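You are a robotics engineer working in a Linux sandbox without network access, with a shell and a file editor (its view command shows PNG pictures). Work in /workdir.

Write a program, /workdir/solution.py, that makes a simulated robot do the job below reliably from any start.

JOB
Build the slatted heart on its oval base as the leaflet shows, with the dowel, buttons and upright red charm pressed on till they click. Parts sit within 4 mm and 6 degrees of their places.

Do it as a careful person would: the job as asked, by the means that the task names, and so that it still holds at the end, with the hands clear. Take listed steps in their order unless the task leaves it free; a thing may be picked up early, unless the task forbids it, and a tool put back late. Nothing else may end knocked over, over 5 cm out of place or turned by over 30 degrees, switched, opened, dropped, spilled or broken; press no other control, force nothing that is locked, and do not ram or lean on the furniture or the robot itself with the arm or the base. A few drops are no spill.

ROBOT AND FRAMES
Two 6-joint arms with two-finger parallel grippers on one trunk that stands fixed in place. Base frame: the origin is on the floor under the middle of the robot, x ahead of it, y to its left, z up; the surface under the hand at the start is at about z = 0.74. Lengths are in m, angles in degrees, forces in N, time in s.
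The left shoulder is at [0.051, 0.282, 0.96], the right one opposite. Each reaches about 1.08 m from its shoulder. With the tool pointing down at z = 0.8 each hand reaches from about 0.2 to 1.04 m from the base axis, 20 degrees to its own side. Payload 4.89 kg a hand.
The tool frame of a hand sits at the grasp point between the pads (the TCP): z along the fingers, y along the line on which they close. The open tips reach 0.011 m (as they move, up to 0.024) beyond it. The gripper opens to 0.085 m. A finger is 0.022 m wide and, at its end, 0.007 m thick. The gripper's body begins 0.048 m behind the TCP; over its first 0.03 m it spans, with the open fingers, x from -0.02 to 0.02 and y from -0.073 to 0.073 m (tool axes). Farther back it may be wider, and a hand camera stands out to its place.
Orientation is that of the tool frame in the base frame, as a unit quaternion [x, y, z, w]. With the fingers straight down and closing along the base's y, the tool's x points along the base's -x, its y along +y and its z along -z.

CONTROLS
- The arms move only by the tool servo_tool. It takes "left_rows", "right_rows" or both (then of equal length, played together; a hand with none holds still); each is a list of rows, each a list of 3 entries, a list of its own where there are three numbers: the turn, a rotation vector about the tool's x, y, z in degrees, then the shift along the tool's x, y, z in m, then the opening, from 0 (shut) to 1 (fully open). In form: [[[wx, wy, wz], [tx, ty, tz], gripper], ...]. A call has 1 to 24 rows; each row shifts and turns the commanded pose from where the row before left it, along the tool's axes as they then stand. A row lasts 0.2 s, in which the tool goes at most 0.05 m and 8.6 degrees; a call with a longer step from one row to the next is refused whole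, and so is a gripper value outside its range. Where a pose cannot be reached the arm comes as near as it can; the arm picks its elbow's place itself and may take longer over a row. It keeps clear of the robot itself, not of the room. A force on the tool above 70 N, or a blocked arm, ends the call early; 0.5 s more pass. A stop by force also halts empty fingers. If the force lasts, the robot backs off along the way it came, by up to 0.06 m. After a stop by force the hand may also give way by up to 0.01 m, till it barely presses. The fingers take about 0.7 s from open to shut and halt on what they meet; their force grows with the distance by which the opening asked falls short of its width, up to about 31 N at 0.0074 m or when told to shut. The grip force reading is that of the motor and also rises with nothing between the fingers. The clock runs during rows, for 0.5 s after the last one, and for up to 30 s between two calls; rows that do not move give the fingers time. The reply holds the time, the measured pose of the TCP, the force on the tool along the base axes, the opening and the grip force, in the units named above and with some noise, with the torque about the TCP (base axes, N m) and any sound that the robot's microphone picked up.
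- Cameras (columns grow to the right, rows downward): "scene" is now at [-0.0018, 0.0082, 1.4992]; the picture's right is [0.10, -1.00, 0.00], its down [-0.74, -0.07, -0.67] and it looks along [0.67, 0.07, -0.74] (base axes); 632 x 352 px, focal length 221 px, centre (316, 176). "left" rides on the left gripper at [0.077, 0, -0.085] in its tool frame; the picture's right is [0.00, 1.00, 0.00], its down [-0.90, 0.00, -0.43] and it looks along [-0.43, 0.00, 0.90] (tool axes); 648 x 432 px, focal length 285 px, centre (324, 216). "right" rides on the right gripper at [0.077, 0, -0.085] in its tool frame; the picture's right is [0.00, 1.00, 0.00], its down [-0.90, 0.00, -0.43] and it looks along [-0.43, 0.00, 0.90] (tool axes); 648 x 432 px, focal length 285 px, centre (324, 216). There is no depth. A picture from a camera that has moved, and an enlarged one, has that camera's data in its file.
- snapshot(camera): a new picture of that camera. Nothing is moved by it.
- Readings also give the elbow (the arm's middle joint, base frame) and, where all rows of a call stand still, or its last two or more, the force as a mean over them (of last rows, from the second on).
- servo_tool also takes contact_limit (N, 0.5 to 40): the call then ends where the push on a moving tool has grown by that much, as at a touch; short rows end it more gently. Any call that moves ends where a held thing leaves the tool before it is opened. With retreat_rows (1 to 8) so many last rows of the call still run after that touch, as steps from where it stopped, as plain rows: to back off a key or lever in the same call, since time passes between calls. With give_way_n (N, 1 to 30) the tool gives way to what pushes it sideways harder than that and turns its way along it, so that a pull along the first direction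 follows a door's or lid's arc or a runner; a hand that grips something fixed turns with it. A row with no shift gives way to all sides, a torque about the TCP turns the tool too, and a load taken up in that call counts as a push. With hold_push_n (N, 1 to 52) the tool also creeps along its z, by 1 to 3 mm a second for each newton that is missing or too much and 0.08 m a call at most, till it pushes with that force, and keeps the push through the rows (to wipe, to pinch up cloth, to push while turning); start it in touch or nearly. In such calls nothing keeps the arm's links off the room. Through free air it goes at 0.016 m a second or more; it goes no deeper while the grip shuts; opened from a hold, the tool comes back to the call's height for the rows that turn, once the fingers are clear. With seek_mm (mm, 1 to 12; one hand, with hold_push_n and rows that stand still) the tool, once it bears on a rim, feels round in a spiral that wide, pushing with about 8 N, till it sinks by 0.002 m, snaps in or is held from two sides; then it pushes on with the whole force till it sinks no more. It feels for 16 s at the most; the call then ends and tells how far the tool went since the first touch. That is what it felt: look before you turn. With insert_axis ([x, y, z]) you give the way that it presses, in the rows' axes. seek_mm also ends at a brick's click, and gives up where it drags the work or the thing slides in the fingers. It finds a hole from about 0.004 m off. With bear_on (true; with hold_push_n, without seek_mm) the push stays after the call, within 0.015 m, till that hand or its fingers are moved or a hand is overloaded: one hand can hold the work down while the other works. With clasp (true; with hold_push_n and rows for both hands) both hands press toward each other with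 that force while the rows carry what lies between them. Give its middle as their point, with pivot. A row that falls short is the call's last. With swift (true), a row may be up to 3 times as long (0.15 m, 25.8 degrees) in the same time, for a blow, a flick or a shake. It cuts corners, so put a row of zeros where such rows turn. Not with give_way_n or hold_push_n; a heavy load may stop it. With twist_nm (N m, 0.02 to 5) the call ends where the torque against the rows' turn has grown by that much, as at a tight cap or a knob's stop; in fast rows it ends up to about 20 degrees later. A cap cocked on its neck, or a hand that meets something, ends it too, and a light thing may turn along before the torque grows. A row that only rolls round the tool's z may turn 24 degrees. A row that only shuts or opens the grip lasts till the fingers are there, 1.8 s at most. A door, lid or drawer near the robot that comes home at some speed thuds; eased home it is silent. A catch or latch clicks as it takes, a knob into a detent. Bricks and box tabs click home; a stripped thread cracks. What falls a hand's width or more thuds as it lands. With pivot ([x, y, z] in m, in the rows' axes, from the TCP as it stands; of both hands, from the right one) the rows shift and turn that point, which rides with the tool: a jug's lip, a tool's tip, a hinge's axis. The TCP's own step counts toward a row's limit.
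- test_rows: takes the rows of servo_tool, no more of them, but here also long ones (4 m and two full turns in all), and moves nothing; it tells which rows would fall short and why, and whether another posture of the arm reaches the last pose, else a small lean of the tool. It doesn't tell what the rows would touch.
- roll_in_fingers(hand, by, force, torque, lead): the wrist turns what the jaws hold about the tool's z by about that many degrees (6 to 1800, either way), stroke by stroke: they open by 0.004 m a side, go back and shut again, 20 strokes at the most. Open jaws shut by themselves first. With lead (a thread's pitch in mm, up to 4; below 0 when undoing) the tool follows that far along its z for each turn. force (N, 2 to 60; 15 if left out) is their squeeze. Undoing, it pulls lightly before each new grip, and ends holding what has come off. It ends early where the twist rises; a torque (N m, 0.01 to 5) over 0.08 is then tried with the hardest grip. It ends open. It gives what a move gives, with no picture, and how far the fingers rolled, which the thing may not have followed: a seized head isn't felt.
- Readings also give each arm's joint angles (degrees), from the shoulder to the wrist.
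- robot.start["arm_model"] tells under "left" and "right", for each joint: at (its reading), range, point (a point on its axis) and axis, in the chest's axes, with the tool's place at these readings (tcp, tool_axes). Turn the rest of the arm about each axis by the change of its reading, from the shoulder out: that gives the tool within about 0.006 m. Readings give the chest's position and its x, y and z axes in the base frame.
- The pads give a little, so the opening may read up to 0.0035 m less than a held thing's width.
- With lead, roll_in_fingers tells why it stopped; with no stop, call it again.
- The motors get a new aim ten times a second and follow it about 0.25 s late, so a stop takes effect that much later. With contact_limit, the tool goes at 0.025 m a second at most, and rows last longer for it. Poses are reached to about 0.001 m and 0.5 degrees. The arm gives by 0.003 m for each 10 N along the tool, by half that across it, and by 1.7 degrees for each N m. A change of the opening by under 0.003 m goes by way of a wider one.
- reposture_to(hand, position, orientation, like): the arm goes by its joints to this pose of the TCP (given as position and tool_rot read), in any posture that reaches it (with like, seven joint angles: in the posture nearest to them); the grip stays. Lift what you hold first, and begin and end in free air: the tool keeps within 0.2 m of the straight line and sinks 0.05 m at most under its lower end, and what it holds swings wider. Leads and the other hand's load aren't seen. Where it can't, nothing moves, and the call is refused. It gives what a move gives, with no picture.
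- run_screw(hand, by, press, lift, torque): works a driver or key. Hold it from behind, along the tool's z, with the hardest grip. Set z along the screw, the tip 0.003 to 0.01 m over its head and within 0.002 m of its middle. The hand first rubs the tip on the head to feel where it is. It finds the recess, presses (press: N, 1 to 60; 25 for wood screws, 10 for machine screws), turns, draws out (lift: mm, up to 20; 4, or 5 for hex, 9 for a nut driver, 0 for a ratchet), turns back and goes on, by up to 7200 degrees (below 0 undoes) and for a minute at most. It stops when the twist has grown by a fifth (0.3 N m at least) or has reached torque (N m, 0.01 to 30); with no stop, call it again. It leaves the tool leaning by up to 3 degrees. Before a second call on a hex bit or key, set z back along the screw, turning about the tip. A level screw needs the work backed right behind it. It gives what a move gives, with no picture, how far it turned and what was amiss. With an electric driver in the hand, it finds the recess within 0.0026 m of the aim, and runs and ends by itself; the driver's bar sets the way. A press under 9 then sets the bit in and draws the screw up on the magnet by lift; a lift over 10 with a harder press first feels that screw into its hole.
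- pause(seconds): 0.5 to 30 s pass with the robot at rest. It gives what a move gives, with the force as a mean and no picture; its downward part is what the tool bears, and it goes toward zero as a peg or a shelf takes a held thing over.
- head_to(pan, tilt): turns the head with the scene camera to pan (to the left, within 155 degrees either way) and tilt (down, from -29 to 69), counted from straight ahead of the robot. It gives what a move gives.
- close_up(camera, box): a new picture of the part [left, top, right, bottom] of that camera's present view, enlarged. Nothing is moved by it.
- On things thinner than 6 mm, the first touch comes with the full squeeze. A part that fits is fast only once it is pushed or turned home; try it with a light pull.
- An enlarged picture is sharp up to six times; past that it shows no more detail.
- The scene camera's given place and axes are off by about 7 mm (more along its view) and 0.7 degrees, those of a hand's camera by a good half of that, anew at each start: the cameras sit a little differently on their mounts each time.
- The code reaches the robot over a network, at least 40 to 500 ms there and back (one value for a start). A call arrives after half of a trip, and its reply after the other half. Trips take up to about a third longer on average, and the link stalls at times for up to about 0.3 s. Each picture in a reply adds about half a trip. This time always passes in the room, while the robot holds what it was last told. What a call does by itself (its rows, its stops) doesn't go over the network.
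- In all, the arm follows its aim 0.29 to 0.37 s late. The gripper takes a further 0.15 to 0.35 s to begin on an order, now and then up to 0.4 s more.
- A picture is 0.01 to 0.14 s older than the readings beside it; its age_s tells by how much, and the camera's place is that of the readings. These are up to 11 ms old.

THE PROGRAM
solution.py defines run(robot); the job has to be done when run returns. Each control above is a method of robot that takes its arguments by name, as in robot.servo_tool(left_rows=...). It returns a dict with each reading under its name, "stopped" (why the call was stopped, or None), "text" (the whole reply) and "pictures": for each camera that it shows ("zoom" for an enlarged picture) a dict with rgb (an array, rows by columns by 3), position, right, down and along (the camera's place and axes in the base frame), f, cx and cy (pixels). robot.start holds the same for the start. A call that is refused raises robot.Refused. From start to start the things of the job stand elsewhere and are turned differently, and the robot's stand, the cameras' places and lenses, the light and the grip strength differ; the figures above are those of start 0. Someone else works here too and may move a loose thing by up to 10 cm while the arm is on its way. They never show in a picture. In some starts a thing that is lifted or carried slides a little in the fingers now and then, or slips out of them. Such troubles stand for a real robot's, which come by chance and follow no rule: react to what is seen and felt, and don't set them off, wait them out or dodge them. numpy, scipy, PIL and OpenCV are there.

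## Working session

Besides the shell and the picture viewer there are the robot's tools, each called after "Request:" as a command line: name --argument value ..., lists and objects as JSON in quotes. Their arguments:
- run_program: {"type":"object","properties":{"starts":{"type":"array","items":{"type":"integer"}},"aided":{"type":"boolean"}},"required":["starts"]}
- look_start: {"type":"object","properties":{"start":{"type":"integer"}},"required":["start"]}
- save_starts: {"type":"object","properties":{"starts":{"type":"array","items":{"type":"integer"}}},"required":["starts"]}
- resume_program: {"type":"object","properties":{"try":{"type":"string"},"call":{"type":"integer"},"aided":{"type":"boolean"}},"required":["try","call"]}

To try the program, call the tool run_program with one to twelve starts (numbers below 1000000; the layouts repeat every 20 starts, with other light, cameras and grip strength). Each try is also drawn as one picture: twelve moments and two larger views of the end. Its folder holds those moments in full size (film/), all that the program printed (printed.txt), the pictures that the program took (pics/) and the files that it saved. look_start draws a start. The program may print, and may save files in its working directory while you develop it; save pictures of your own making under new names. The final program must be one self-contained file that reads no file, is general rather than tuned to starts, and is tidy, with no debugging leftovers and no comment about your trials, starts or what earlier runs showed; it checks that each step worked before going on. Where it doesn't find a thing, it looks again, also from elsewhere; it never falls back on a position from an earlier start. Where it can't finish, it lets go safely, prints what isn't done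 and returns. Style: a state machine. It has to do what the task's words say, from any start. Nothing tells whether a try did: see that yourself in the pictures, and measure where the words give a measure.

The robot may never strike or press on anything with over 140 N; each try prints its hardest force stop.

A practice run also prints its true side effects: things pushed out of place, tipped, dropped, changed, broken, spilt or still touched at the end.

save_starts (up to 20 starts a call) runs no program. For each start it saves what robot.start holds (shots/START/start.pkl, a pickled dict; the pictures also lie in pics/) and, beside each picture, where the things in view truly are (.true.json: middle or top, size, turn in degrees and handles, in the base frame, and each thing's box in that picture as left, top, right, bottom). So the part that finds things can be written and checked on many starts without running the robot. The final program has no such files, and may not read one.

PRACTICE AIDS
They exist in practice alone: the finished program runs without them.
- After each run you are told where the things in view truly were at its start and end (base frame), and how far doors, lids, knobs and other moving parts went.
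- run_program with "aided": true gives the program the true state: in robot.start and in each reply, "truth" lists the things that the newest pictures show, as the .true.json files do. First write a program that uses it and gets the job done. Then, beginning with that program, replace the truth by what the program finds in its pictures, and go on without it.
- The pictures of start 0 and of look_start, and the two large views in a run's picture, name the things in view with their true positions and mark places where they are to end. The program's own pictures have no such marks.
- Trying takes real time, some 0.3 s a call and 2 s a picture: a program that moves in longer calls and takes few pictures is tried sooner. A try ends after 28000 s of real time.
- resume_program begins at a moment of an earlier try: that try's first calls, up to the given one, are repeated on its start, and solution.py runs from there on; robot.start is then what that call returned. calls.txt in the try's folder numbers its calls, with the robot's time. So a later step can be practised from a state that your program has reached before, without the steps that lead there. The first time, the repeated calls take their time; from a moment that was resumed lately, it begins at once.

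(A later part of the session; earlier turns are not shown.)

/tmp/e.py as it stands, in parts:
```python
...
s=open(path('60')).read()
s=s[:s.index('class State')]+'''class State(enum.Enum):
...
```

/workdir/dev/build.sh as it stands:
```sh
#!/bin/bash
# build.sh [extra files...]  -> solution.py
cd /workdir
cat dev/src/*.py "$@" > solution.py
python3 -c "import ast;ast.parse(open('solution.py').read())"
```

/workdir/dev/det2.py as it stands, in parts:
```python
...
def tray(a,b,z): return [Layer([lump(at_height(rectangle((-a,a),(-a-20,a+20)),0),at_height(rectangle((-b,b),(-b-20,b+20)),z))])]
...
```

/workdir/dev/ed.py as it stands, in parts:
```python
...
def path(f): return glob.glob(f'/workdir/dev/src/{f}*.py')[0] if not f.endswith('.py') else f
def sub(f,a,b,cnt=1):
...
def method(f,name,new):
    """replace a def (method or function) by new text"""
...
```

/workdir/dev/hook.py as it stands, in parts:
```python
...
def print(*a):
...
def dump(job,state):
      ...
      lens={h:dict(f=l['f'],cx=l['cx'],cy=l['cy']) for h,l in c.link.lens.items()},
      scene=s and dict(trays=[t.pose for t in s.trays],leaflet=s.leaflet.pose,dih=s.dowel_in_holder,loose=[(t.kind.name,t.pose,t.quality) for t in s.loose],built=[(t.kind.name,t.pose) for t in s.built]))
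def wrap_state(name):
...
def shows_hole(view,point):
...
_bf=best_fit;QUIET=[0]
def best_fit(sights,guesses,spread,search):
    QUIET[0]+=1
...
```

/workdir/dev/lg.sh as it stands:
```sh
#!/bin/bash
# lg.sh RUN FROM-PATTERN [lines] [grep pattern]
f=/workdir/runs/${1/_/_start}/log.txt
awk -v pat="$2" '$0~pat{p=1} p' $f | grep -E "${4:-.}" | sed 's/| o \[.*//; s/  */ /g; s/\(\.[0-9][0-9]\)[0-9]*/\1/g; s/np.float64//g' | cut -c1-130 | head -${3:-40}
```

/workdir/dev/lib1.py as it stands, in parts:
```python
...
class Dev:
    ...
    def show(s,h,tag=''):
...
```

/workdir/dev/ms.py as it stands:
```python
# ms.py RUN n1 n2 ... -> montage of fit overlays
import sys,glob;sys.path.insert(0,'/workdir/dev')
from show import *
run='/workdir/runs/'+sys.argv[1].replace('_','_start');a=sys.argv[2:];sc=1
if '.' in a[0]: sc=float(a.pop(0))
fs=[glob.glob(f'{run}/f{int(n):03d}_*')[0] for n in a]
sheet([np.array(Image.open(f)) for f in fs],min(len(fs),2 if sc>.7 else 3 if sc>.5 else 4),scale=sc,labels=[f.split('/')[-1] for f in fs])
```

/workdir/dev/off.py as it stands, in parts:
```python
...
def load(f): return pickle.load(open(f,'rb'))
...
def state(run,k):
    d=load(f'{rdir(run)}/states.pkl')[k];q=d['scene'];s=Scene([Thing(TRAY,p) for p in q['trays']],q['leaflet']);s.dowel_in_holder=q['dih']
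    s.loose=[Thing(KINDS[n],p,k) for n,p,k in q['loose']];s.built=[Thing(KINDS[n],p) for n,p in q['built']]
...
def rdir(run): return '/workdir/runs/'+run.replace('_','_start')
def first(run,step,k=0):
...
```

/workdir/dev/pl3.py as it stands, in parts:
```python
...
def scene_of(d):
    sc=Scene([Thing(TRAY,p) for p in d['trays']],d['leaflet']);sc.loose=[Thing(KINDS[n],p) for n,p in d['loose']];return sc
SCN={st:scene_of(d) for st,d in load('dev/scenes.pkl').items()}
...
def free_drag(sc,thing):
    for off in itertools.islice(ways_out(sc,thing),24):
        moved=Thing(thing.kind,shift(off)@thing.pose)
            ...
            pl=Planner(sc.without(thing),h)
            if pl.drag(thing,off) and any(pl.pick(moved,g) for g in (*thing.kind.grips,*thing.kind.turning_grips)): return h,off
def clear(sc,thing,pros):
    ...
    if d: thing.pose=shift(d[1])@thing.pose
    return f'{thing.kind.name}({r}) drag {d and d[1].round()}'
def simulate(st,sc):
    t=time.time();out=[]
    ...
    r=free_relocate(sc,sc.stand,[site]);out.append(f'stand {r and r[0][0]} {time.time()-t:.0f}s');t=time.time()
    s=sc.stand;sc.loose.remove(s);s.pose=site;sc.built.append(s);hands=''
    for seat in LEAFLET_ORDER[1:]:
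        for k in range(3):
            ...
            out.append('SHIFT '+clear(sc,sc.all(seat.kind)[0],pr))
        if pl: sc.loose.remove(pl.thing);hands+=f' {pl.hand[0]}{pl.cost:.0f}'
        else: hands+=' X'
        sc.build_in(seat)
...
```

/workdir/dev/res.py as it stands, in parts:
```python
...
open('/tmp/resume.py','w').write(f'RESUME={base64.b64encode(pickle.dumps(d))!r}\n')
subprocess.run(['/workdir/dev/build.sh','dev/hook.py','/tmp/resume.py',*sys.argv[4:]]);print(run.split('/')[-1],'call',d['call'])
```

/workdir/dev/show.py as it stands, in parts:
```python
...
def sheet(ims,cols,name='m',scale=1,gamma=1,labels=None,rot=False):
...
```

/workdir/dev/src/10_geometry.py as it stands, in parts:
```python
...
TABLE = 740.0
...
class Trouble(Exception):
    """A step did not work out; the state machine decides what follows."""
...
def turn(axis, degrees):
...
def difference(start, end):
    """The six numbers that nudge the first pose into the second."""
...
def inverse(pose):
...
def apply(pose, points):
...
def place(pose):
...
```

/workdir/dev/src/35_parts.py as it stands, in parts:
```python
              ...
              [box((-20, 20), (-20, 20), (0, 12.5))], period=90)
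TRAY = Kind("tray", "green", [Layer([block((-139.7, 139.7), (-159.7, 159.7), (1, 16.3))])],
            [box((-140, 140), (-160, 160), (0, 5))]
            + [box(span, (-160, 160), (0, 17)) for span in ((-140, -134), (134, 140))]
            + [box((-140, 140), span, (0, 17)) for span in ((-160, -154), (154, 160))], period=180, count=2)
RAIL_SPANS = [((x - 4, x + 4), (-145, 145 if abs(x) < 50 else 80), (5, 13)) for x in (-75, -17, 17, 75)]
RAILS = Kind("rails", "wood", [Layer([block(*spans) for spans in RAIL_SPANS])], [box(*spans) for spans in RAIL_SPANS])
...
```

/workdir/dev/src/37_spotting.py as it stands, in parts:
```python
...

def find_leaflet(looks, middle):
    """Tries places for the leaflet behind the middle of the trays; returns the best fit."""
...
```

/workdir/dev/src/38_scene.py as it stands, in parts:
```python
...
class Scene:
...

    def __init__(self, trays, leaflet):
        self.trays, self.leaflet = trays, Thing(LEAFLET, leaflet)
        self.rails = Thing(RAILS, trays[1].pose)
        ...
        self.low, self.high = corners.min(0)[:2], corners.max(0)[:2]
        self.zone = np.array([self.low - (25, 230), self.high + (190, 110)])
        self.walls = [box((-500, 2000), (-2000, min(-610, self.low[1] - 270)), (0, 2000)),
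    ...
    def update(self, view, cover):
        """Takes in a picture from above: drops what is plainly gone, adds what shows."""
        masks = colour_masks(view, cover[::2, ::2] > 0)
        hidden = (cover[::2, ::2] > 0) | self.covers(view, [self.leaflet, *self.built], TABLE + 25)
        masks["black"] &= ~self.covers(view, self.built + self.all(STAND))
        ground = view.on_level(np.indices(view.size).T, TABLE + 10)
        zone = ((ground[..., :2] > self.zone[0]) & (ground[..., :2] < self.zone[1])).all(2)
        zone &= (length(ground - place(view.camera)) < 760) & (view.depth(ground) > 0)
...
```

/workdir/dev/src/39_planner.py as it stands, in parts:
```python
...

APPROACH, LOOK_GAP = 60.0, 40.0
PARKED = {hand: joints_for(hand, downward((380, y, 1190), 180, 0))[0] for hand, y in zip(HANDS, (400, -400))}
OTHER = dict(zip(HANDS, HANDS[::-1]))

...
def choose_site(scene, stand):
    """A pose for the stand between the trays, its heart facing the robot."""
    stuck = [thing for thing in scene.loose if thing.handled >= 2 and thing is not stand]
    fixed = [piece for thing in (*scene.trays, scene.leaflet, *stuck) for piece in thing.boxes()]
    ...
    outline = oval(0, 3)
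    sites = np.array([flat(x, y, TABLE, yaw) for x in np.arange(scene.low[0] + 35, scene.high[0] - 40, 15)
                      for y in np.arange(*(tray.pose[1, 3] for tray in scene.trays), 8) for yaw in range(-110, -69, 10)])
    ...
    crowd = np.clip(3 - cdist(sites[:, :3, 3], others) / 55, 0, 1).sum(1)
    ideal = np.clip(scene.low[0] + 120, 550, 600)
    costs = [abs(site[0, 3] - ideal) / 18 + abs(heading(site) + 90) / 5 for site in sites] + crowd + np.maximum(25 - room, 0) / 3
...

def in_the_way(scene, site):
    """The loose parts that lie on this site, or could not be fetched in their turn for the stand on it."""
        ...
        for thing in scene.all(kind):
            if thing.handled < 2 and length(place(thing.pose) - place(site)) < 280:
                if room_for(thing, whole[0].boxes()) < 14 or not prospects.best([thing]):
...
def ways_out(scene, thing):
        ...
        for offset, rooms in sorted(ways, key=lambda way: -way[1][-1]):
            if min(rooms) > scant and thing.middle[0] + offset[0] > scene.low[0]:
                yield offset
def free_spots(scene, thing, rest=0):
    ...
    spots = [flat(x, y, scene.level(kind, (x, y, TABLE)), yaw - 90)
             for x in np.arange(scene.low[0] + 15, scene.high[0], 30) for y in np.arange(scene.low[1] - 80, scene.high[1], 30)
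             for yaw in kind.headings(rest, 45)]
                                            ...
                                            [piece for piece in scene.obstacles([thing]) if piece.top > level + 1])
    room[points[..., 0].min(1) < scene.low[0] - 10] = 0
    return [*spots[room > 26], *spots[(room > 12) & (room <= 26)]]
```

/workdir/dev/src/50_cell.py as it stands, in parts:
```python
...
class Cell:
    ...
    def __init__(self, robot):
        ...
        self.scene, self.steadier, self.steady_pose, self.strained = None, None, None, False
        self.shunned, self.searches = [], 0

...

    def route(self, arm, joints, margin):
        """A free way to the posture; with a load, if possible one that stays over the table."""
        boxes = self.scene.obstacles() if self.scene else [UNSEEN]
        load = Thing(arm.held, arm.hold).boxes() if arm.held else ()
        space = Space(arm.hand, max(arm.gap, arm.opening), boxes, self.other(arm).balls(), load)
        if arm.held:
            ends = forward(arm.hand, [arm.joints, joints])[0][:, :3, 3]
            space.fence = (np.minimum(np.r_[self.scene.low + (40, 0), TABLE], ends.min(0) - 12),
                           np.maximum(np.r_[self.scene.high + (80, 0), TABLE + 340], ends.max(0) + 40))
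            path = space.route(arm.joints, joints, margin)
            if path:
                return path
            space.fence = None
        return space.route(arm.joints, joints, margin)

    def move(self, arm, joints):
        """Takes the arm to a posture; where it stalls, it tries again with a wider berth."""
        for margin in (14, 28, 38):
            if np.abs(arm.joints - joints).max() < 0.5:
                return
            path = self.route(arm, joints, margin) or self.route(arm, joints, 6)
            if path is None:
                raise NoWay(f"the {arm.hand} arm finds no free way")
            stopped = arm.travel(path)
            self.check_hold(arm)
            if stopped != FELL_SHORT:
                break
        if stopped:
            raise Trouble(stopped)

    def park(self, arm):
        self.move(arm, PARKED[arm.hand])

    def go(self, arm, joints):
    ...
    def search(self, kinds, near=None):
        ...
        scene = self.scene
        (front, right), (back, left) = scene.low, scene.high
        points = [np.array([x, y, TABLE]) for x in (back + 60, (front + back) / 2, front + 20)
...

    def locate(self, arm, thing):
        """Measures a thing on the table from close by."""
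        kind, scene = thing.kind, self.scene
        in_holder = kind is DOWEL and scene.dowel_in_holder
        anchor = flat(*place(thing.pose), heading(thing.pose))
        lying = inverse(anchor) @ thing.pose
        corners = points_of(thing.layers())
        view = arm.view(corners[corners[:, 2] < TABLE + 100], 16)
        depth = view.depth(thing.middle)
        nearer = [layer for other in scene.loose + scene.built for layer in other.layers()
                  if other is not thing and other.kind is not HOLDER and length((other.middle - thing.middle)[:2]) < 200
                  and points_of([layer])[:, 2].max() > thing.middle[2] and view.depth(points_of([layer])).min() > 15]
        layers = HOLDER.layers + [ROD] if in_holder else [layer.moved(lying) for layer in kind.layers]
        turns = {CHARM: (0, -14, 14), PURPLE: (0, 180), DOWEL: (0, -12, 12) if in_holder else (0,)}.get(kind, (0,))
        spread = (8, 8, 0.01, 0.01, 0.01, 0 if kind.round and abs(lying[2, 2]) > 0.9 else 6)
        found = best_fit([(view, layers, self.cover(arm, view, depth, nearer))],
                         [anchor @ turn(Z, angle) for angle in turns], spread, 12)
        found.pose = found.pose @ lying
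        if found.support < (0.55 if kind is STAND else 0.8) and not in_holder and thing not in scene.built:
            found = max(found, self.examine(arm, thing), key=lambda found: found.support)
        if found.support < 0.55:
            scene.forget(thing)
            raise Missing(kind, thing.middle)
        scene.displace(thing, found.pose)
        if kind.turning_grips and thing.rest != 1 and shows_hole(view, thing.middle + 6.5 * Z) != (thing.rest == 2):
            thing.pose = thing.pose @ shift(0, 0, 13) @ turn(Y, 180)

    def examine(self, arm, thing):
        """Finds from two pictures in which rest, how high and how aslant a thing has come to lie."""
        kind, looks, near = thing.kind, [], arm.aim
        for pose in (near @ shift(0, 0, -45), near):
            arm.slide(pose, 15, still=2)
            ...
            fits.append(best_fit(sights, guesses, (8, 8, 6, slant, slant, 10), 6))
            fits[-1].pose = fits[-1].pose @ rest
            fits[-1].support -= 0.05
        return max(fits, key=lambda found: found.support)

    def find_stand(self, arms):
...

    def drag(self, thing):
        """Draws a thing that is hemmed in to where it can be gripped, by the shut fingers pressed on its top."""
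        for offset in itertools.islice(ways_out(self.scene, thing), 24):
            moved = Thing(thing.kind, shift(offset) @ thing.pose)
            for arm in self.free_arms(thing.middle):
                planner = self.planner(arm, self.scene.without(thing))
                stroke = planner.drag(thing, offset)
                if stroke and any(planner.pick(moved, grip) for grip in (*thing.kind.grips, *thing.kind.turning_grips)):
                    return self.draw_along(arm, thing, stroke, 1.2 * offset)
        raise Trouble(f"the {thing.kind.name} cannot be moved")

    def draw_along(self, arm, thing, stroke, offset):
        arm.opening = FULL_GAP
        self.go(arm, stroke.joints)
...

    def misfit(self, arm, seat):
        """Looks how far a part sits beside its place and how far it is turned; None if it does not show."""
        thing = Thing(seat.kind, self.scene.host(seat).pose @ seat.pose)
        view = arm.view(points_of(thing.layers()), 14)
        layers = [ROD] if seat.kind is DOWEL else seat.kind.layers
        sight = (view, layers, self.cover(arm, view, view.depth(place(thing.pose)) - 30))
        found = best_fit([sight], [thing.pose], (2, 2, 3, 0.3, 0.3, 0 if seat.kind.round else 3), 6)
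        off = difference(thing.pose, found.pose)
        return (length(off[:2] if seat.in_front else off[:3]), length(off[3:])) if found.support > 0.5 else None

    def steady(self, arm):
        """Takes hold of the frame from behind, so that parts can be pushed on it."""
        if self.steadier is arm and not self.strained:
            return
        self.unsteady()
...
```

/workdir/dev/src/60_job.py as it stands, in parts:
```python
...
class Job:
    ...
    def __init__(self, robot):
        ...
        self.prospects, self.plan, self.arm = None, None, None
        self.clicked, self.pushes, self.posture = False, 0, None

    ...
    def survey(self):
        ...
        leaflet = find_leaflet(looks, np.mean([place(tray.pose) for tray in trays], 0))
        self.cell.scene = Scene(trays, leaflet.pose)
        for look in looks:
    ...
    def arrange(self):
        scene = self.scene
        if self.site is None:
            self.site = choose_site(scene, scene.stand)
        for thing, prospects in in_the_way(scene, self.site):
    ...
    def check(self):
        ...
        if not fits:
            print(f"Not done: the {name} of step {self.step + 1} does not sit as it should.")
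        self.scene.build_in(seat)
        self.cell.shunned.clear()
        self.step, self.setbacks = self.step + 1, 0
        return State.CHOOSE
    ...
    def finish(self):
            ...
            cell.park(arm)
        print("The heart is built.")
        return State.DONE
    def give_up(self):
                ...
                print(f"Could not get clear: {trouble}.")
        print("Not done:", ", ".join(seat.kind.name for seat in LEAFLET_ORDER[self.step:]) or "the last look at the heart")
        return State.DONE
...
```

```bash
cd /workdir; cat runs/042_start1/pics/033_right.json; python3 - <<'E'
import sys;sys.path.insert(0,'dev')
from ed import *
sub('37','''def find_leaflet(''','''def find_table_edge(looks, trays):
    """The line [x at y = 0, slope] on which the table ends in front of the trays."""
    corners = np.vstack([points_of(tray.layers()) for tray in trays])
    ys = np.linspace(corners[:, 1].min(), corners[:, 1].max(), 60)
    lines = np.array(list(itertools.product(corners[:, 0].min() - np.arange(0, 100, 2), np.arange(-0.08, 0.081, 0.01))))
    points = np.stack(np.broadcast_arrays(lines[:, :1] + lines[:, 1:] * ys, ys, TABLE), -1)
    worth = np.zeros(len(lines))
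    for view, cover in looks:
        logs = np.log(cv2.GaussianBlur(view.rgb, (0, 0), 1.0) + 3)
        logs[cover[::2, ::2] > 0] = logs[[0, -1]] = logs[:, [0, -1]] = np.nan
        outer, inner = (pick_out(logs, view.project(points + step * X)) for step in (-3, 3))
        worth += np.nansum(np.minimum(length(outer - inner), 0.25), 1)
    return lines[np.argmax(worth)]


def find_leaflet(''')
E
cat >> dev/off.py <<'E'
def survey_looks(run,n=4):
    d=load(rdir(run)+'/states.pkl')[0];out=[]
    for f in [f for f in sorted(glob.glob(rdir(run)+'/pics/*.png')) if f.endswith(('left.png','right.png')) and '000_' not in f][:n]:
        j=json.load(open(f[:-3]+'json'));j['rgb']=np.array(Image.open(f).convert('RGB'));h=f.split('_')[-1][:-4]
        cam=shift(1000*np.array(j['position']));cam[:3,:3]=Rotation.from_matrix(np.array([j['right'],j['down'],j['along']]).T).as_matrix()
        v=View(j,cam@inverse(NOMINAL_MOUNT),d['arms'][h]['mount'],85);out.append((v,gripper_cover(v)))
    return out
E
python3 - <<'E'
exec(open('/workdir/dev/off.py').read())
ims=[]
for st in (0,1,2,3,4,5,7,8,10,11,12,13):
    run=f'042_{st}';s,d=state(run,0);looks=survey_looks(run);t=time.time();e=find_table_edge(looks,s.trays)
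    print(st,e,'low',s.low[0].round(),'tray0',s.trays[0].pose[0,3].round(),round(time.time()-t,2))
    v=looks[1][0];im=v.rgb.astype('uint8').copy();ys=np.linspace(-700,700,80)
    for p in v.project(np.c_[e[0]+e[1]*ys,ys,0*ys+TABLE]): cv2.circle(im,tuple(int(x) for x in p),2,(255,0,0),-1)
    ims.append(im)
sheet(ims,4,scale=.45)
E
```

```text
{"position": [0.2907, -0.2595, 1.2671], "right": [-0.0048, 1.0, -0.0034], "down": [0.9024, 0.0058, 0.4309], "along": [0.4309, -0.001, -0.9024], "f": 284.6, "cx": 324.0, "cy": 216.0, "age_s": 0.024}0 [476.36  -0.  ] low 494.0 tray0 683.0 0.06
1 [226.33  -0.  ] low 246.0 tray0 435.0 0.05
2 [227.51  -0.  ] low 248.0 tray0 434.0 0.05
3 [575.18  -0.  ] low 603.0 tray0 784.0 0.05
4 [576.58  -0.  ] low 601.0 tray0 784.0 0.06
5 [323.4  -0. ] low 373.0 tray0 533.0 0.05
7 [477.86  -0.  ] low 526.0 tray0 686.0 0.05
8 [326.26  -0.  ] low 352.0 tray0 533.0 0.06
10 [226.69  -0.  ] low 275.0 tray0 434.0 0.08
11 [425.74  -0.  ] low 462.0 tray0 637.0 0.07
12 [228.77  -0.  ] low 271.0 tray0 436.0 0.07
13 [227.03  -0.  ] low 255.0 tray0 434.0 0.07
```

View /workdir/pics/m.png

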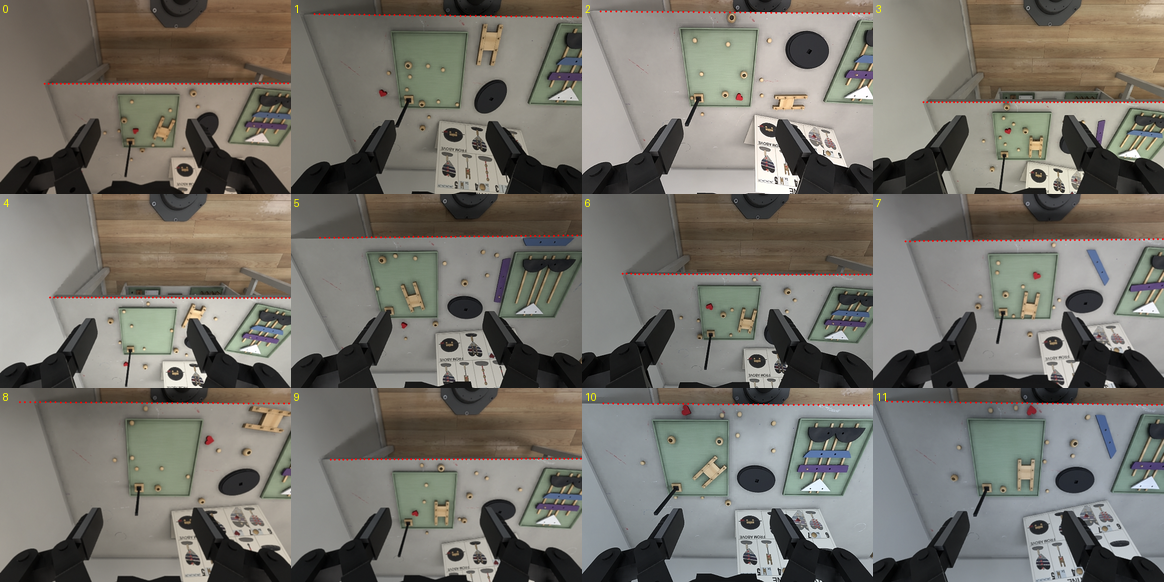

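```bash
cd /workdir; python3 - <<'E'
import sys;sys.path.insert(0,'dev')
from ed import *
method('37','find_table_edge','''def find_table_edge(looks, trays):
    """The x at which the table ends in front of the trays."""
    corners = np.vstack([points_of(tray.layers()) for tray in trays])
    xs = corners[:, 0].min() - np.arange(0, 100, 2)
    points = np.array([[(x, y, TABLE) for y in np.linspace(corners[:, 1].min(), corners[:, 1].max(), 60)] for x in xs])
    worth = np.zeros(len(xs))
    for view, cover in looks:
        logs = np.log(cv2.GaussianBlur(view.rgb, (0, 0), 1.0) + 3)
        logs[cover[::2, ::2] > 0] = logs[[0, -1]] = logs[:, [0, -1]] = np.nan
        outer, inner = (pick_out(logs, view.project(points + step * X)) for step in (-3, 3))
        worth += np.nansum(np.minimum(length(outer - inner), 0.25), 1)
    return xs[np.argmax(worth)]
''')
sub('38','''    def __init__(self, trays, leaflet):
        self.trays, self.leaflet = trays, Thing(LEAFLET, leaflet)''','''    def __init__(self, trays, leaflet, edge):
        self.trays, self.leaflet, self.edge = trays, Thing(LEAFLET, leaflet), edge''')
sub('38','np.array([self.low - (25, 230), self.high + (190, 110)])','np.array([(edge, self.low[1] - 230), self.high + (190, 110)])')
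sub('38','''        masks = colour_masks(view, cover[::2, ::2] > 0)
        hidden = (cover[::2, ::2] > 0) | self.covers(view, [self.leaflet, *self.built], TABLE + 25)
        masks["black"] &= ~self.covers(view, self.built + self.all(STAND))
        ground = view.on_level(np.indices(view.size).T, TABLE + 10)
''','''        ground = view.on_level(np.indices(view.size).T, TABLE)
        hidden = (cover[::2, ::2] > 0) | (ground[..., 0] < self.edge + 5)
        if hidden.mean() > 0.95:
            return
        masks = colour_masks(view, hidden)
        masks["black"] &= ~self.covers(view, self.built + self.all(STAND))
        hidden |= self.covers(view, [self.leaflet, *self.built], TABLE + 25)
''')
sub('39','np.arange(scene.low[0] + 35, scene.high[0] - 40, 15)','np.arange(scene.edge + 72, scene.high[0] - 40, 15)')
sub('39','ideal = np.clip(scene.low[0] + 120, 550, 600)','ideal = np.clip(scene.edge + 150, 550, 600)')
sub('39','thing.middle[0] + offset[0] > scene.low[0]:','thing.middle[0] + offset[0] > scene.edge + 30:')
sub('39','np.arange(scene.low[0] + 15, scene.high[0], 30)','np.arange(scene.edge + 50, scene.high[0], 30)')
sub('39','room[points[..., 0].min(1) < scene.low[0] - 10] = 0','room[(points[..., 0].min(1) < scene.edge + 25) | (levels > TABLE + 15)] = 0')
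sub('50','np.r_[self.scene.low + (40, 0), TABLE]','(self.scene.edge + 70, self.scene.low[1], TABLE)')
sub('50','(front, right), (back, left) = scene.low, scene.high','front, right, (back, left) = scene.edge + 40, scene.low[1], scene.high')
sub('60','Scene(trays, leaflet.pose)','Scene(trays, leaflet.pose, find_table_edge(looks, trays))')
sub('dev/hook.py','leaflet=s.leaflet.pose,','leaflet=s.leaflet.pose,edge=s.edge,')
sub('dev/hook.py',"q['leaflet']);","q['leaflet'],q.get('edge',q['trays'][0][0,3]-208));")
sub('dev/off.py',"q['leaflet']);","q['leaflet'],q.get('edge',q['trays'][0][0,3]-208));")
sub('dev/pl3.py',"d['leaflet']);","d['leaflet'],d['trays'][0][0,3]-208);")

# routes
method('50','route','''    def route(self, arm, joints, margin):
        """A free way to the posture. Nothing may pass between empty fingers; a load stays over the table if it can."""
        boxes = self.scene.obstacles() if self.scene else [UNSEEN]
        between_fingers = box((-9, 9), (-arm.gap / 2, arm.gap / 2), (-40, fingertip(arm.gap)))
        load = Thing(arm.held, arm.hold).boxes() if arm.held else [between_fingers]
        space = Space(arm.hand, arm.gap, boxes, self.other(arm).balls(), load)
        if arm.held:
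            ends = forward(arm.hand, [arm.joints, joints])[0][:, :3, 3]
            space.fence = (np.minimum((self.scene.edge + 70, self.scene.low[1], TABLE), ends.min(0) - 12),
                           np.maximum(np.r_[self.scene.high + (80, 0), TABLE + 340], ends.max(0) + 40))
            path = space.route(arm.joints, joints, margin)
            if path:
                return path
            space.fence = None
        return space.route(arm.joints, joints, margin)
''')
method('50','move','''    def move(self, arm, joints):
        """Takes the arm to a posture; where it stalls or has bumped into something, it gives a wider berth."""
        if not arm.held and abs(arm.gap - arm.opening) > 4:
            arm.set_gap(arm.opening)
        for margin in (14, 28, 38)[min(self.bumps, 2):]:
            if np.abs(arm.joints - joints).max() < 0.5:
                return
            path = self.route(arm, joints, margin) or self.route(arm, joints, 6)
            if path is None:
                raise NoWay(f"the {arm.hand} arm finds no free way")
            stopped = arm.travel(path)
            self.check_hold(arm)
            if stopped != FELL_SHORT:
                break
        if stopped:
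            self.bumps += 1
            raise Trouble(stopped)
''')
sub('50','self.shunned, self.searches = [], 0','self.shunned, self.searches, self.bumps = [], 0, 0')
sub('60','        self.cell.shunned.clear()\n','        self.cell.shunned, self.cell.bumps = [], 0\n')

# locate
method('50','locate','''    def locate(self, arm, thing):
        """Measures a thing on the table from close by."""
        kind, scene = thing.kind, self.scene
        in_holder = kind is DOWEL and scene.dowel_in_holder
        anchor = flat(*place(thing.pose), heading(thing.pose))
        lying = np.eye(4) if in_holder else inverse(anchor) @ thing.pose
        corners = points_of(thing.layers())
        view = arm.view(corners[corners[:, 2] < TABLE + 100], 16)
        nearer = [layer for other in scene.loose + scene.built for layer in other.layers()
                  if other is not thing and other.kind is not HOLDER and length((other.middle - thing.middle)[:2]) < 200]
        nearer += [layer.moved(tray.pose) for tray in scene.trays for layer in TRAY_WALLS]
        nearer = [layer for layer in nearer if points_of([layer])[:, 2].max() > thing.middle[2]
                  and view.depth(points_of([layer])).min() > 15]
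        cover = self.cover(arm, view, view.depth(thing.middle), nearer)
        layers = HOLDER.layers + [ROD] if in_holder else [layer.moved(lying) for layer in kind.layers]
        turns = {CHARM: (0, -14, 14), PURPLE: (0, 180), DOWEL: (0, -12, 12) if in_holder else (0,)}.get(kind, (0,))
        spread = (8, 8, 0.01, 0.01, 0.01, 0 if kind.round and abs(lying[2, 2]) > 0.9 else 6)
        found = best_fit([(view, layers, cover)], [anchor @ turn(Z, angle) for angle in turns], spread, 12)
        found.pose = found.pose @ lying
        if found.support < 0.8 and in_holder:
            leans = [found.pose @ turn(X, a) @ turn(Y, b) for a, b in itertools.product((0, -11, 11), repeat=2)]
            found = better(found, best_fit([(view, [ROD], cover)], leans, (1.5, 1.5, 1, 3, 3, 3), 0))
        elif found.support < (0.55 if kind is STAND else 0.75) and thing not in scene.built:
            found = better(found, self.examine(arm, thing))
        if found.support < 0.55:
            scene.forget(thing)
            raise Missing(kind, thing.middle)
        scene.displace(thing, found.pose)
        if kind.turning_grips and thing.rest != 1 and shows_hole(view, thing.middle + 6.5 * Z) != (thing.rest == 2):
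            thing.pose = thing.pose @ shift(0, 0, 13) @ turn(Y, 180)
''')
sub('50','''            fits[-1].pose = fits[-1].pose @ rest
            fits[-1].support -= 0.05
''','''            fits[-1].pose = fits[-1].pose @ rest
            sunk = level - points_of(Thing(kind, fits[-1].pose).layers())[:, 2].min()
            fits[-1].support -= 0.3 * (sunk > (10 if level > TABLE + 10 else 2.5))
''')
sub('30','''def best_fit(''','''def better(plain, unusual):
    """Of two fits, the unusual one only if it is clearly the better."""
    return unusual if unusual.support > plain.support + 0.1 else plain


def best_fit(''')
sub('35','''TRAY = Kind("tray", "green", [Layer([block((-139.7, 139.7), (-159.7, 159.7), (1, 16.3))])],
            [box((-140, 140), (-160, 160), (0, 5))]
            + [box(span, (-160, 160), (0, 17)) for span in ((-140, -134), (134, 140))]
            + [box((-140, 140), span, (0, 17)) for span in ((-160, -154), (154, 160))], period=180, count=2)
''','''WALL_SPANS = ([(span, (-160, 160), (0, 17)) for span in ((-140, -134), (134, 140))]
              + [((-140, 140), span, (0, 17)) for span in ((-160, -154), (154, 160))])
TRAY = Kind("tray", "green", [Layer([block((-139.7, 139.7), (-159.7, 159.7), (1, 16.3))])],
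            [box((-140, 140), (-160, 160), (0, 5))] + [box(*spans) for spans in WALL_SPANS], period=180, count=2)
TRAY_WALLS = [Layer([block(np.array(x) * 0.997, np.array(y) * 0.997, (10, 16))]) for x, y, _ in WALL_SPANS]
''')
E
grep -n "hold_push\|^== shift" -c runs/042_*/log.txt | head -0; for s in 5 7; do dev/lg.sh 042_$s '== arrange' 12; done; python3 dev/ms.py 042_8 0.6 97 98 100
```

```text
== arrange step 1 #94 t161.5 cpu18
 fit6 #97 locate s0.92 d [ -0.95 0.88 0. -0. 0. -179.45] at [509.9 24.5 740. ]
 gap 0.0 -> 0.00
 #100 t178.2 l n11 p [520. 30.3 772.1] F [0.0, 0.1, -0.2] g 0.00 STOP row 11 
 #101 t180.8 l n9 p [535.7 14.3 772. ] F [-2.2, 1.8, 6.9] g 0.00 
 fit7 #104 locate s0.97 d [-1.72 1.42 0. -0. 0. 0. ] at [525.2 9. 740. ]
== arrange step 1 #104 t184.4 cpu20
 fit8 #107 locate s1.00 d [ 0.87 0.26 0. -0. -0. 0. ] at [ 508.2 -139.5 740. ]
 #114 t204.3 r n12 p [ 512.7 -150.4 764.1] F [0.8, 0.4, -0.6] g 0.03 
 gap 19.0 -> 0.02
 #122 t219.6 r n8 p [ 454.5 -304. 769.1] F [-0.2, 0.8, -0.1] g 0.02 
== arrange step 1 #125 t224.0 cpu21
== arrange step 1 #90 t151.3 cpu20
 fit6 #93 locate s0.82 d [ 0.35 -1.46 0. 0. -0. 0. ] at [549.8 12.6 740. ]
 #100 t172.7 l n11 p [551.9 21. 767.8] F [0.1, 0.2, -0.4] g 0.04 
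 gap 19.0 -> 0.02
 #111 t188.3 l n9 p [ 602.8 -156.2 772.8] F [0.3, -0.1, -0.8] g 0.02 
== arrange step 1 #114 t192.1 cpu22
 fit7 #117 locate s0.97 d [-0.92 -0.48 0. 0. 0. -0. ] at [661.8 37.2 740. ]
hole 1.05
 #124 t209.2 l n7 p [661.1 38.1 765.9] F [-0.7, -1.7, 0.1] g 0.02 
 gap 6.0 -> 0.01
 #135 t225.6 l n9 p [ 601.1 -223.7 770.7] F [-0.1, 0.6, 0.0] g 0.01 
== arrange step 1 #138 t229.4 cpu26
```

View /workdir/pics/m.png

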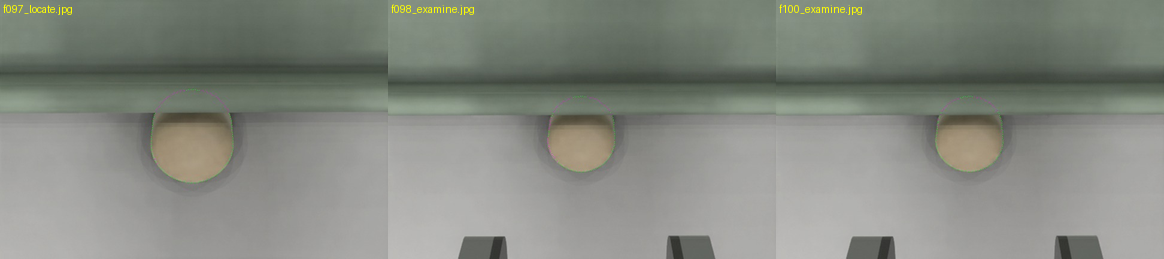

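```bash
cd /workdir; python3 - <<'E'
import sys;sys.path.insert(0,'dev')
from ed import *
method('39','drag','''    def drag(self, thing, offset, from_behind):
        """The best stroke to move a thing along with the shut fingers, set behind it or pressed on its top."""
        def way(pose):
            return [shift(0, 0, up) @ shift(share * offset) @ pose
                    for share, up in ((0, APPROACH), (0, 20), (0, 0), (0.3, 0), (0.6, 0), (1, 0), (1, APPROACH))]

        height = thing.boxes()[0].top
        touches = [(thing.middle[:2], height, side) for side in range(0, 360, 30)]
        if from_behind:
            ahead, outline = unit(offset), outline_of(thing)
            rear = ((thing.middle - outline[:, :3]) @ ahead + outline[:, 3]).max()
            height = self.scene.level(BUTTON, thing.middle) + 3
            touches = [((thing.middle - (rear + half + 1.5) * ahead)[:2], z, np.degrees(np.arctan2(ahead[1], ahead[0])) + side)
                       for z in (height, (height + thing.middle[2]) / 2 + 2.5) for side, half in ((0, 11), (90, 7), (180, 11), (270, 7))]
        poses = [grip((*spot, z + abs(tilt) / 6), side, tilt, 0).pose for spot, z, side in touches for tilt in (0, -15, 15, 30)]
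        space = self.space(0, [thing])
        return best_stroke(space, poses, way, [piece for piece in space.boxes if piece.top > height - 2])
''')
method('50','drag','''    def drag(self, thing):
        """Slides a thing that is hemmed in to where it can be gripped."""
        small = thing.kind in SMALL_PARTS
        for from_behind in (small, not small)[::1 if thing.handled % 3 else -1]:
            for offset in itertools.islice(ways_out(self.scene, thing), 24):
                moved = Thing(thing.kind, shift(offset) @ thing.pose)
                for arm in self.free_arms(thing.middle):
                    planner = self.planner(arm, self.scene.without(thing))
                    stroke = planner.drag(thing, offset, from_behind)
                    if stroke and any(planner.pick(moved, grip) for grip in (*thing.kind.grips, *thing.kind.turning_grips)):
                        return self.draw_along(arm, thing, stroke, offset, from_behind)
        raise Trouble(f"the {thing.kind.name} cannot be moved")
''')
method('50','draw_along','''    def draw_along(self, arm, thing, stroke, offset, from_behind):
        arm.opening = FULL_GAP
        self.go(arm, stroke.joints)
        known = thing.middle
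        self.locate(arm, thing)
        touch = shift(thing.middle - known) @ stroke.pose
        arm.set_gap(0)
        arm.slide(shift(0, 0, 22) @ touch, 15, still=1)
        arm.settle(shift(0, 0, 22) @ touch, free=Z)
        if from_behind:
            if arm.feel(touch, 3, 2) < 3:
                arm.slide(shift(offset + 3 * unit(offset)) @ arm.aim, 3, contact_limit=6)
                thing.pose = shift((place(arm.pose) - place(touch)) * (1, 1, 0)) @ thing.pose
        elif arm.feel(shift(0, 0, -4) @ touch, 2.5, 1.5) > 0.5:
            arm.slide(shift(1.2 * offset) @ arm.aim, 3, hold_push_n=4)
            thing.pose = shift(1.2 * offset) @ thing.pose
        arm.lift(APPROACH, 15)
        arm.set_gap(FULL_GAP)
        self.locate(arm, thing)
''')
method('50','misfit','''    def misfit(self, arm, seat):
        """Looks how far a part sits from its place and how far it is turned; None if it does not show.
        A part on the dowel can only be too high; if it shows to one side, the stand has slid."""
        host = self.scene.host(seat)
        thing = Thing(seat.kind, host.pose @ seat.pose)
        view = arm.view(points_of(thing.layers()), 14)
        layers = [ROD] if seat.kind is DOWEL else seat.kind.layers
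        sight = (view, layers, self.cover(arm, view, view.depth(place(thing.pose)) - 30))
        found = best_fit([sight], [thing.pose], (2, 2, 3, 0.3, 0.3, 0 if seat.kind.round else 3), 8)
        if found.support < 0.5:
            return None
        off = difference(thing.pose, found.pose)
        return length(off[:2]) if seat.in_front else abs(off[:3] @ seat.axis), length(off[3:])
''')
sub('39','''def in_the_way(scene, site):''','''def blocked(scene, site):
    """Whether a part that could not be moved lies on the site."""
    return any(thing.handled >= STUBBORN and room_for(thing, Thing(STAND, site).boxes()) < 7
               for thing in scene.loose if thing.kind is not STAND)


def in_the_way(scene, site):''')
sub('39','thing.handled >= 2 and','thing.handled >= STUBBORN and')
sub('39','thing.handled < 2 and','thing.handled < STUBBORN and')
sub('39','APPROACH, LOOK_GAP = 60.0, 40.0\n','APPROACH, LOOK_GAP = 60.0, 40.0\nSTUBBORN = 3\n')
sub('60','        if self.site is None:\n','        if self.site is None or blocked(scene, self.site):\n')
sub('60','''            print(f"Not done: the {name} of step {self.step + 1} does not sit as it should.")
''','''            self.faults.append(f"the {name} of step {self.step + 1} does not sit as it should")
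''')
sub('60','''        print("The heart is built.")''','''        print("Not done: " + "; ".join(self.faults) + "." if self.faults else "The heart is built.")''')
sub('60','''        print("Not done:", ", ".join(seat.kind.name for seat in LEAFLET_ORDER[self.step:]) or "the last look at the heart")''',
'''        undone = ", ".join(seat.kind.name for seat in LEAFLET_ORDER[self.step:]) or "the last look at the heart"
        print("Not done: " + "; ".join([undone, *self.faults]) + ".")''')
sub('60','self.clicked, self.pushes, self.posture = False, 0, None','self.clicked, self.pushes, self.posture, self.faults = False, 0, None, []')
sub('dev/pl3.py','''    for off in itertools.islice(ways_out(sc,thing),24):''','''  for fb in (thing.kind in SMALL_PARTS,thing.kind not in SMALL_PARTS):
    for off in itertools.islice(ways_out(sc,thing),24):''')
sub('dev/pl3.py','pl.drag(thing,off)','pl.drag(thing,off,fb)')
sub('dev/pl3.py','return h,off','return h,off,fb')
sub('dev/pl3.py','drag {d and d[1].round()}','drag {d and (d[1].round(),d[2])}')
# routing benchmark
sub('dev/pl3.py','''        if pl: sc.loose.remove(pl.thing);hands+=f' {pl.hand[0]}{pl.cost:.0f}'
''','''        if pl:
            planner,opts=pr.grips(pl.hand);m=[o[1] for o in opts if o[0] is pl.grip][0];h=pl.hand
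            hands+=f' {h[0]}{pl.cost:.0f}'+rt(sc,planner,at[h],pl.stroke.joints,pl.stroke.gap,None)
            sc.loose.remove(pl.thing)
            hands+=rt(sc,planner,joints_for(h,shift(0,0,60)@pl.stroke.pose)[0],m.joints,pl.grip.width,Thing(seat.kind,inverse(pl.grip.pose)))
            at=dict(PARKED);at[h]=joints_for(h,m.pose@shift(0,0,-60),m.joints[4]<0)[0]
            if seat.kind in SLATS or seat.kind is BEAD: at[h]=joints_for(h,shift(0,0,0)@m.pose@shift(0,0,-65),m.joints[4]<0)[0]
''')
sub('dev/pl3.py',"hands=''\n","hands='';at=dict(PARKED)\n")
sub('dev/pl3.py','def simulate(','''def rt(sc,planner,a,b,gap,held):
    if np.isnan(a).any(): return 'n'
    sp=Space(planner.hand,gap,sc.obstacles(),planner.other_arm,held.boxes() if held else [box((-9,9),(-gap/2,gap/2),(-40,fingertip(gap)))])
    tag=''
    for margin in (14,6):
        if held:
            ends=forward(planner.hand,[a,b])[0][:,:3,3]
            sp.fence=(np.minimum((sc.edge+70,sc.low[1],TABLE),ends.min(0)-12),np.maximum(np.r_[sc.high+(80,0),TABLE+340],ends.max(0)+40))
            if sp.route(a,b,margin): return tag
            tag+='f';sp.fence=None
        if sp.route(a,b,margin): return tag
        tag+='m'
    return tag+'!!'
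def simulate(''')
E
python3 - <<'E'
import sys;sys.argv=['x'];__name__='m'
exec(open('/workdir/dev/pl3.py').read())
s,d=first('042_2',16);print(free_drag(s,s.all(BUTTON)[0]))
for run in ('042_1','042_13','042_10'):
    v,L,c,d=sight(run,1)
    leans = [d['pose'] @ turn(X, a) @ turn(Y, b) for a, b in itertools.product((0, -11, 11), repeat=2)]
    f=best_fit([(v,[ROD],c)],leans,(1.5,1.5,1,3,3,3),0);print(f.support,difference(d['pose'],f.pose),apply(f.pose,(0,0,99.5)))
E
export OMP_NUM_THREADS=1 OPENBLAS_NUM_THREADS=1
(timeout 570 python3 dev/pl3.py 042_0 042_1 042_2 042_3 042_4 042_5 > /tmp/a.txt 2>&1 &  timeout 570 python3 dev/pl3.py 042_8 042_10 042_12 042_13 15 16  > /tmp/b.txt 2>&1; wait); cat /tmp/a.txt /tmp/b.txt
```

```text
('right', array([-55.,   0.,   0.]), True)
0.9786324786324786 [ 0.33  3.99  3.2  13.18 -0.    0.17] [ 550.43 -407.99  845.07]
0.7555555555555555 [-1.34  0.6   2.29 -4.18 11.26  0.16] [ 567.89 -381.34  844.61]
1.0 [  0.16  -0.     3.05 -15.73   0.02  -0.06] [ 550.06 -262.74  843.83]
042_0 dowel ('r', 10) low [ 494. -385.] site [607.  91.] -90 1s button>l stand l 7s  r9 r10 r16 r12 l28 l20 l20 l17 r18 r18 r19 r19 r21 r21f r23f r30 r15 56s
042_1 dowel ('r', 9) low [ 246. -436.] site [554.   8.] -90 1s button(nogrip) drag (array([ -8., -18.,   0.]), False) stand l 14s  r7 r9 r10 r12 l27 l25 l24 l18 r18 r18 r19 r19 r20 r20 r24 r26 r20 37s
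042_2 dowel ('r', 9) low [ 248. -435.] site [553.  57.] -90 1s frame>r stand l 12s SHIFT button(nogrip) drag (array([-55.,   0.,   0.]), True)  r8 r8 r14 r11 l45 l25 l25 l17 r18 r18 r20 r20 r21 r21 r25 r35 r18 62s
042_3 dowel ('r', 10) low [ 603. -386.] site [648.  11.] -90 1s button>l button>l stand l 10s  r9 r10 r10 r12 l42 l21 l37f l17 r18 r18 r19 r18 r19 r19 r23 r26 r15 61s
042_4 dowel ('r', 11) low [ 601. -385.] site [648.  35.] -90 1s frame>l button>l stand l 6s SHIFT button(nogrip) drag (array([14., 14.,  0.]), False)  r10 r11 r11 r11 l28f l21 l21 l17 r18 r18 r20 r21 r22 r27 r31 r21 r35 93s
042_5 dowel ('r', 9) low [ 373. -534.] site [ 547. -138.] -90 1s purple slat(nogrip) drag (array([ 14., -14.,   0.]), False) bead>l stand l 5s  r7 r8 r8 r15 l27? X r50 l18 r17 r18 r21 r21 r22 r24f r28 r33 r19 47s
042_8 dowel ('r', 10) low [ 352. -385.] site [547.  98.] -90 1s blue slat>l stand l 7s  r9 r9 r10 r16 l27 l43 l35 l17 r18 r18 r20 r21 r21 r22 r33 r37 r21 74s
042_10 dowel ('r', 10) low [ 275. -336.] site [553. 140.] -90 1s stand l 3s SHIFT button(nogrip) drag (array([18.,  8.,  0.]), False)  r9 r10 r10 r16 l27 l24 l24 l17 r18 r18 r21 r20 r22 r22 r31? X r19 53s
042_12 dowel ('r', 8) low [ 271. -535.] site [ 555. -115.] -90 1s stand l 3s  r6 r7 r7 r12 l29 l26 l23 l18 r18 r18 r19 r20 r21 r27 r29 r32 r28 45s
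042_13 dowel ('r', 9) low [ 255. -435.] site [553.  41.] -90 1s stand l 4s  r8 r8 r9 r11 l31 l43 l25 l17 r18 r19 r20 r21 r22 r22 r24 r28 r28 43s
15 dowel ('r', 9) low [ 275. -385.] site [554. 115.] -90 1s stand l 3s  r9 r9 r10 r11 l26 l42 l25 l17 r18 r18 r20 r21 r22 r22 r26 r26 r17 31s
16 dowel ('r', 10) low [ 574. -336.] site [598. 100.] -90 1s bead>l bead>l button>l button>l stand l 14s  r9 r9 r10 r12 l29 l21 l21f l17 r18 r18 r19 r19 r22 r23 r30 r31 r16 70s
```

```bash
cd /workdir; cat > /tmp/t4.py <<'E'
import sys;sys.argv=['x'];__name__='m'
exec(open('/workdir/dev/pl3.py').read())
for run in ('042_1','042_10','042_4'):
    s,d=state(run,0)
    s.loose=[t for t in s.loose if t.kind is not DOWEL]
    for b in s.all(BUTTON)+s.all(CHARM):
        if not any(Planner(s,h).pick(b,g) for h in HANDS for g in b.kind.grips):
            print(run,b.kind.name,place(b.pose).round(1),'tray',[(apply(inverse(t.pose),place(b.pose))[:2].round(1),round(heading(t.pose))) for t in s.trays[:1]],[(t.kind.name,(place(t.pose)-place(b.pose))[:2].round()) for t in s.loose if t is not b and length(place(t.pose)-place(b.pose))<100])
            W=list(ways_out(s,b));print(len(W),[(w[:2].round().tolist(),[h[0] for h in HANDS if Planner(s.without(b),h).drag(b,w,True)],any(Planner(s.without(b),'right').pick(Thing(b.kind,shift(w)@b.pose),g) for g in b.kind.grips)) for w in W[:16]])
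E
python3 /tmp/t4.py
```

```text
042_1 button [ 572.1 -170.5  745. ] tray [(array([-125.1,  137.1]), -90)] [('button', array([-13., -88.]))]
20 [([-8.0, -18.0], [], True), ([-14.0, -14.0], [], True), ([-0.0, -20.0], [], True), ([-18.0, -8.0], [], True), ([8.0, -18.0], [], True), ([-20.0, 0.0], [], True), ([-25.0, -25.0], [], True), ([-13.0, -32.0], [], True), ([-32.0, -13.0], [], True), ([-0.0, -35.0], [], True), ([-35.0, 0.0], [], True), ([-39.0, -39.0], [], True), ([-51.0, -21.0], [], True), ([-21.0, -51.0], [], True), ([-0.0, -55.0], [], True), ([-55.0, 0.0], [], True)]
042_10 button [ 288.5 -312.5  745. ] tray [(array([ 116.5, -146. ]), -90)] []
21 [([18.0, 8.0], [], True), ([14.0, 14.0], [], True), ([20.0, 0.0], [], True), ([8.0, 18.0], [], True), ([18.0, -8.0], [], False), ([0.0, 20.0], [], False), ([25.0, 25.0], [], True), ([32.0, 13.0], [], True), ([13.0, 32.0], [], True), ([35.0, 0.0], [], True), ([0.0, 35.0], [], False), ([39.0, 39.0], [], True), ([51.0, 21.0], [], True), ([21.0, 51.0], [], True), ([55.0, 0.0], [], True), ([0.0, 55.0], [], False)]
042_4 button [ 645.  -361.8  745. ] tray [(array([ 116.1, -139.3]), -90)] [('bead', array([ 56., -68.])), ('button', array([90., 35.]))]
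20 [([14.0, 14.0], [], True), ([18.0, 8.0], [], True), ([8.0, 18.0], [], True), ([20.0, 0.0], [], True), ([0.0, 20.0], [], True), ([18.0, -8.0], [], True), ([25.0, 25.0], [], True), ([32.0, 13.0], [], True), ([13.0, 32.0], [], True), ([35.0, 0.0], [], True), ([0.0, 35.0], [], True), ([39.0, 39.0], [], True), ([21.0, 51.0], [], True), ([51.0, 21.0], [], True), ([55.0, 0.0], [], True), ([0.0, 55.0], [], True)]
```

```bash
cd /workdir; python3 - <<'E'
import sys;sys.path.insert(0,'dev')
from ed import *
sub('50','''            arm.slide(shift(1.2 * offset) @ arm.aim, 3, hold_push_n=4)
''','''            arm.follow([arm.aim] * 8 + straight(arm.aim, shift(1.2 * offset) @ arm.aim, 2.5), hold_push_n=4)
''')
E
dev/build.sh dev/hook.py; rm -rf runs/03*
```

```text
(no output)
```

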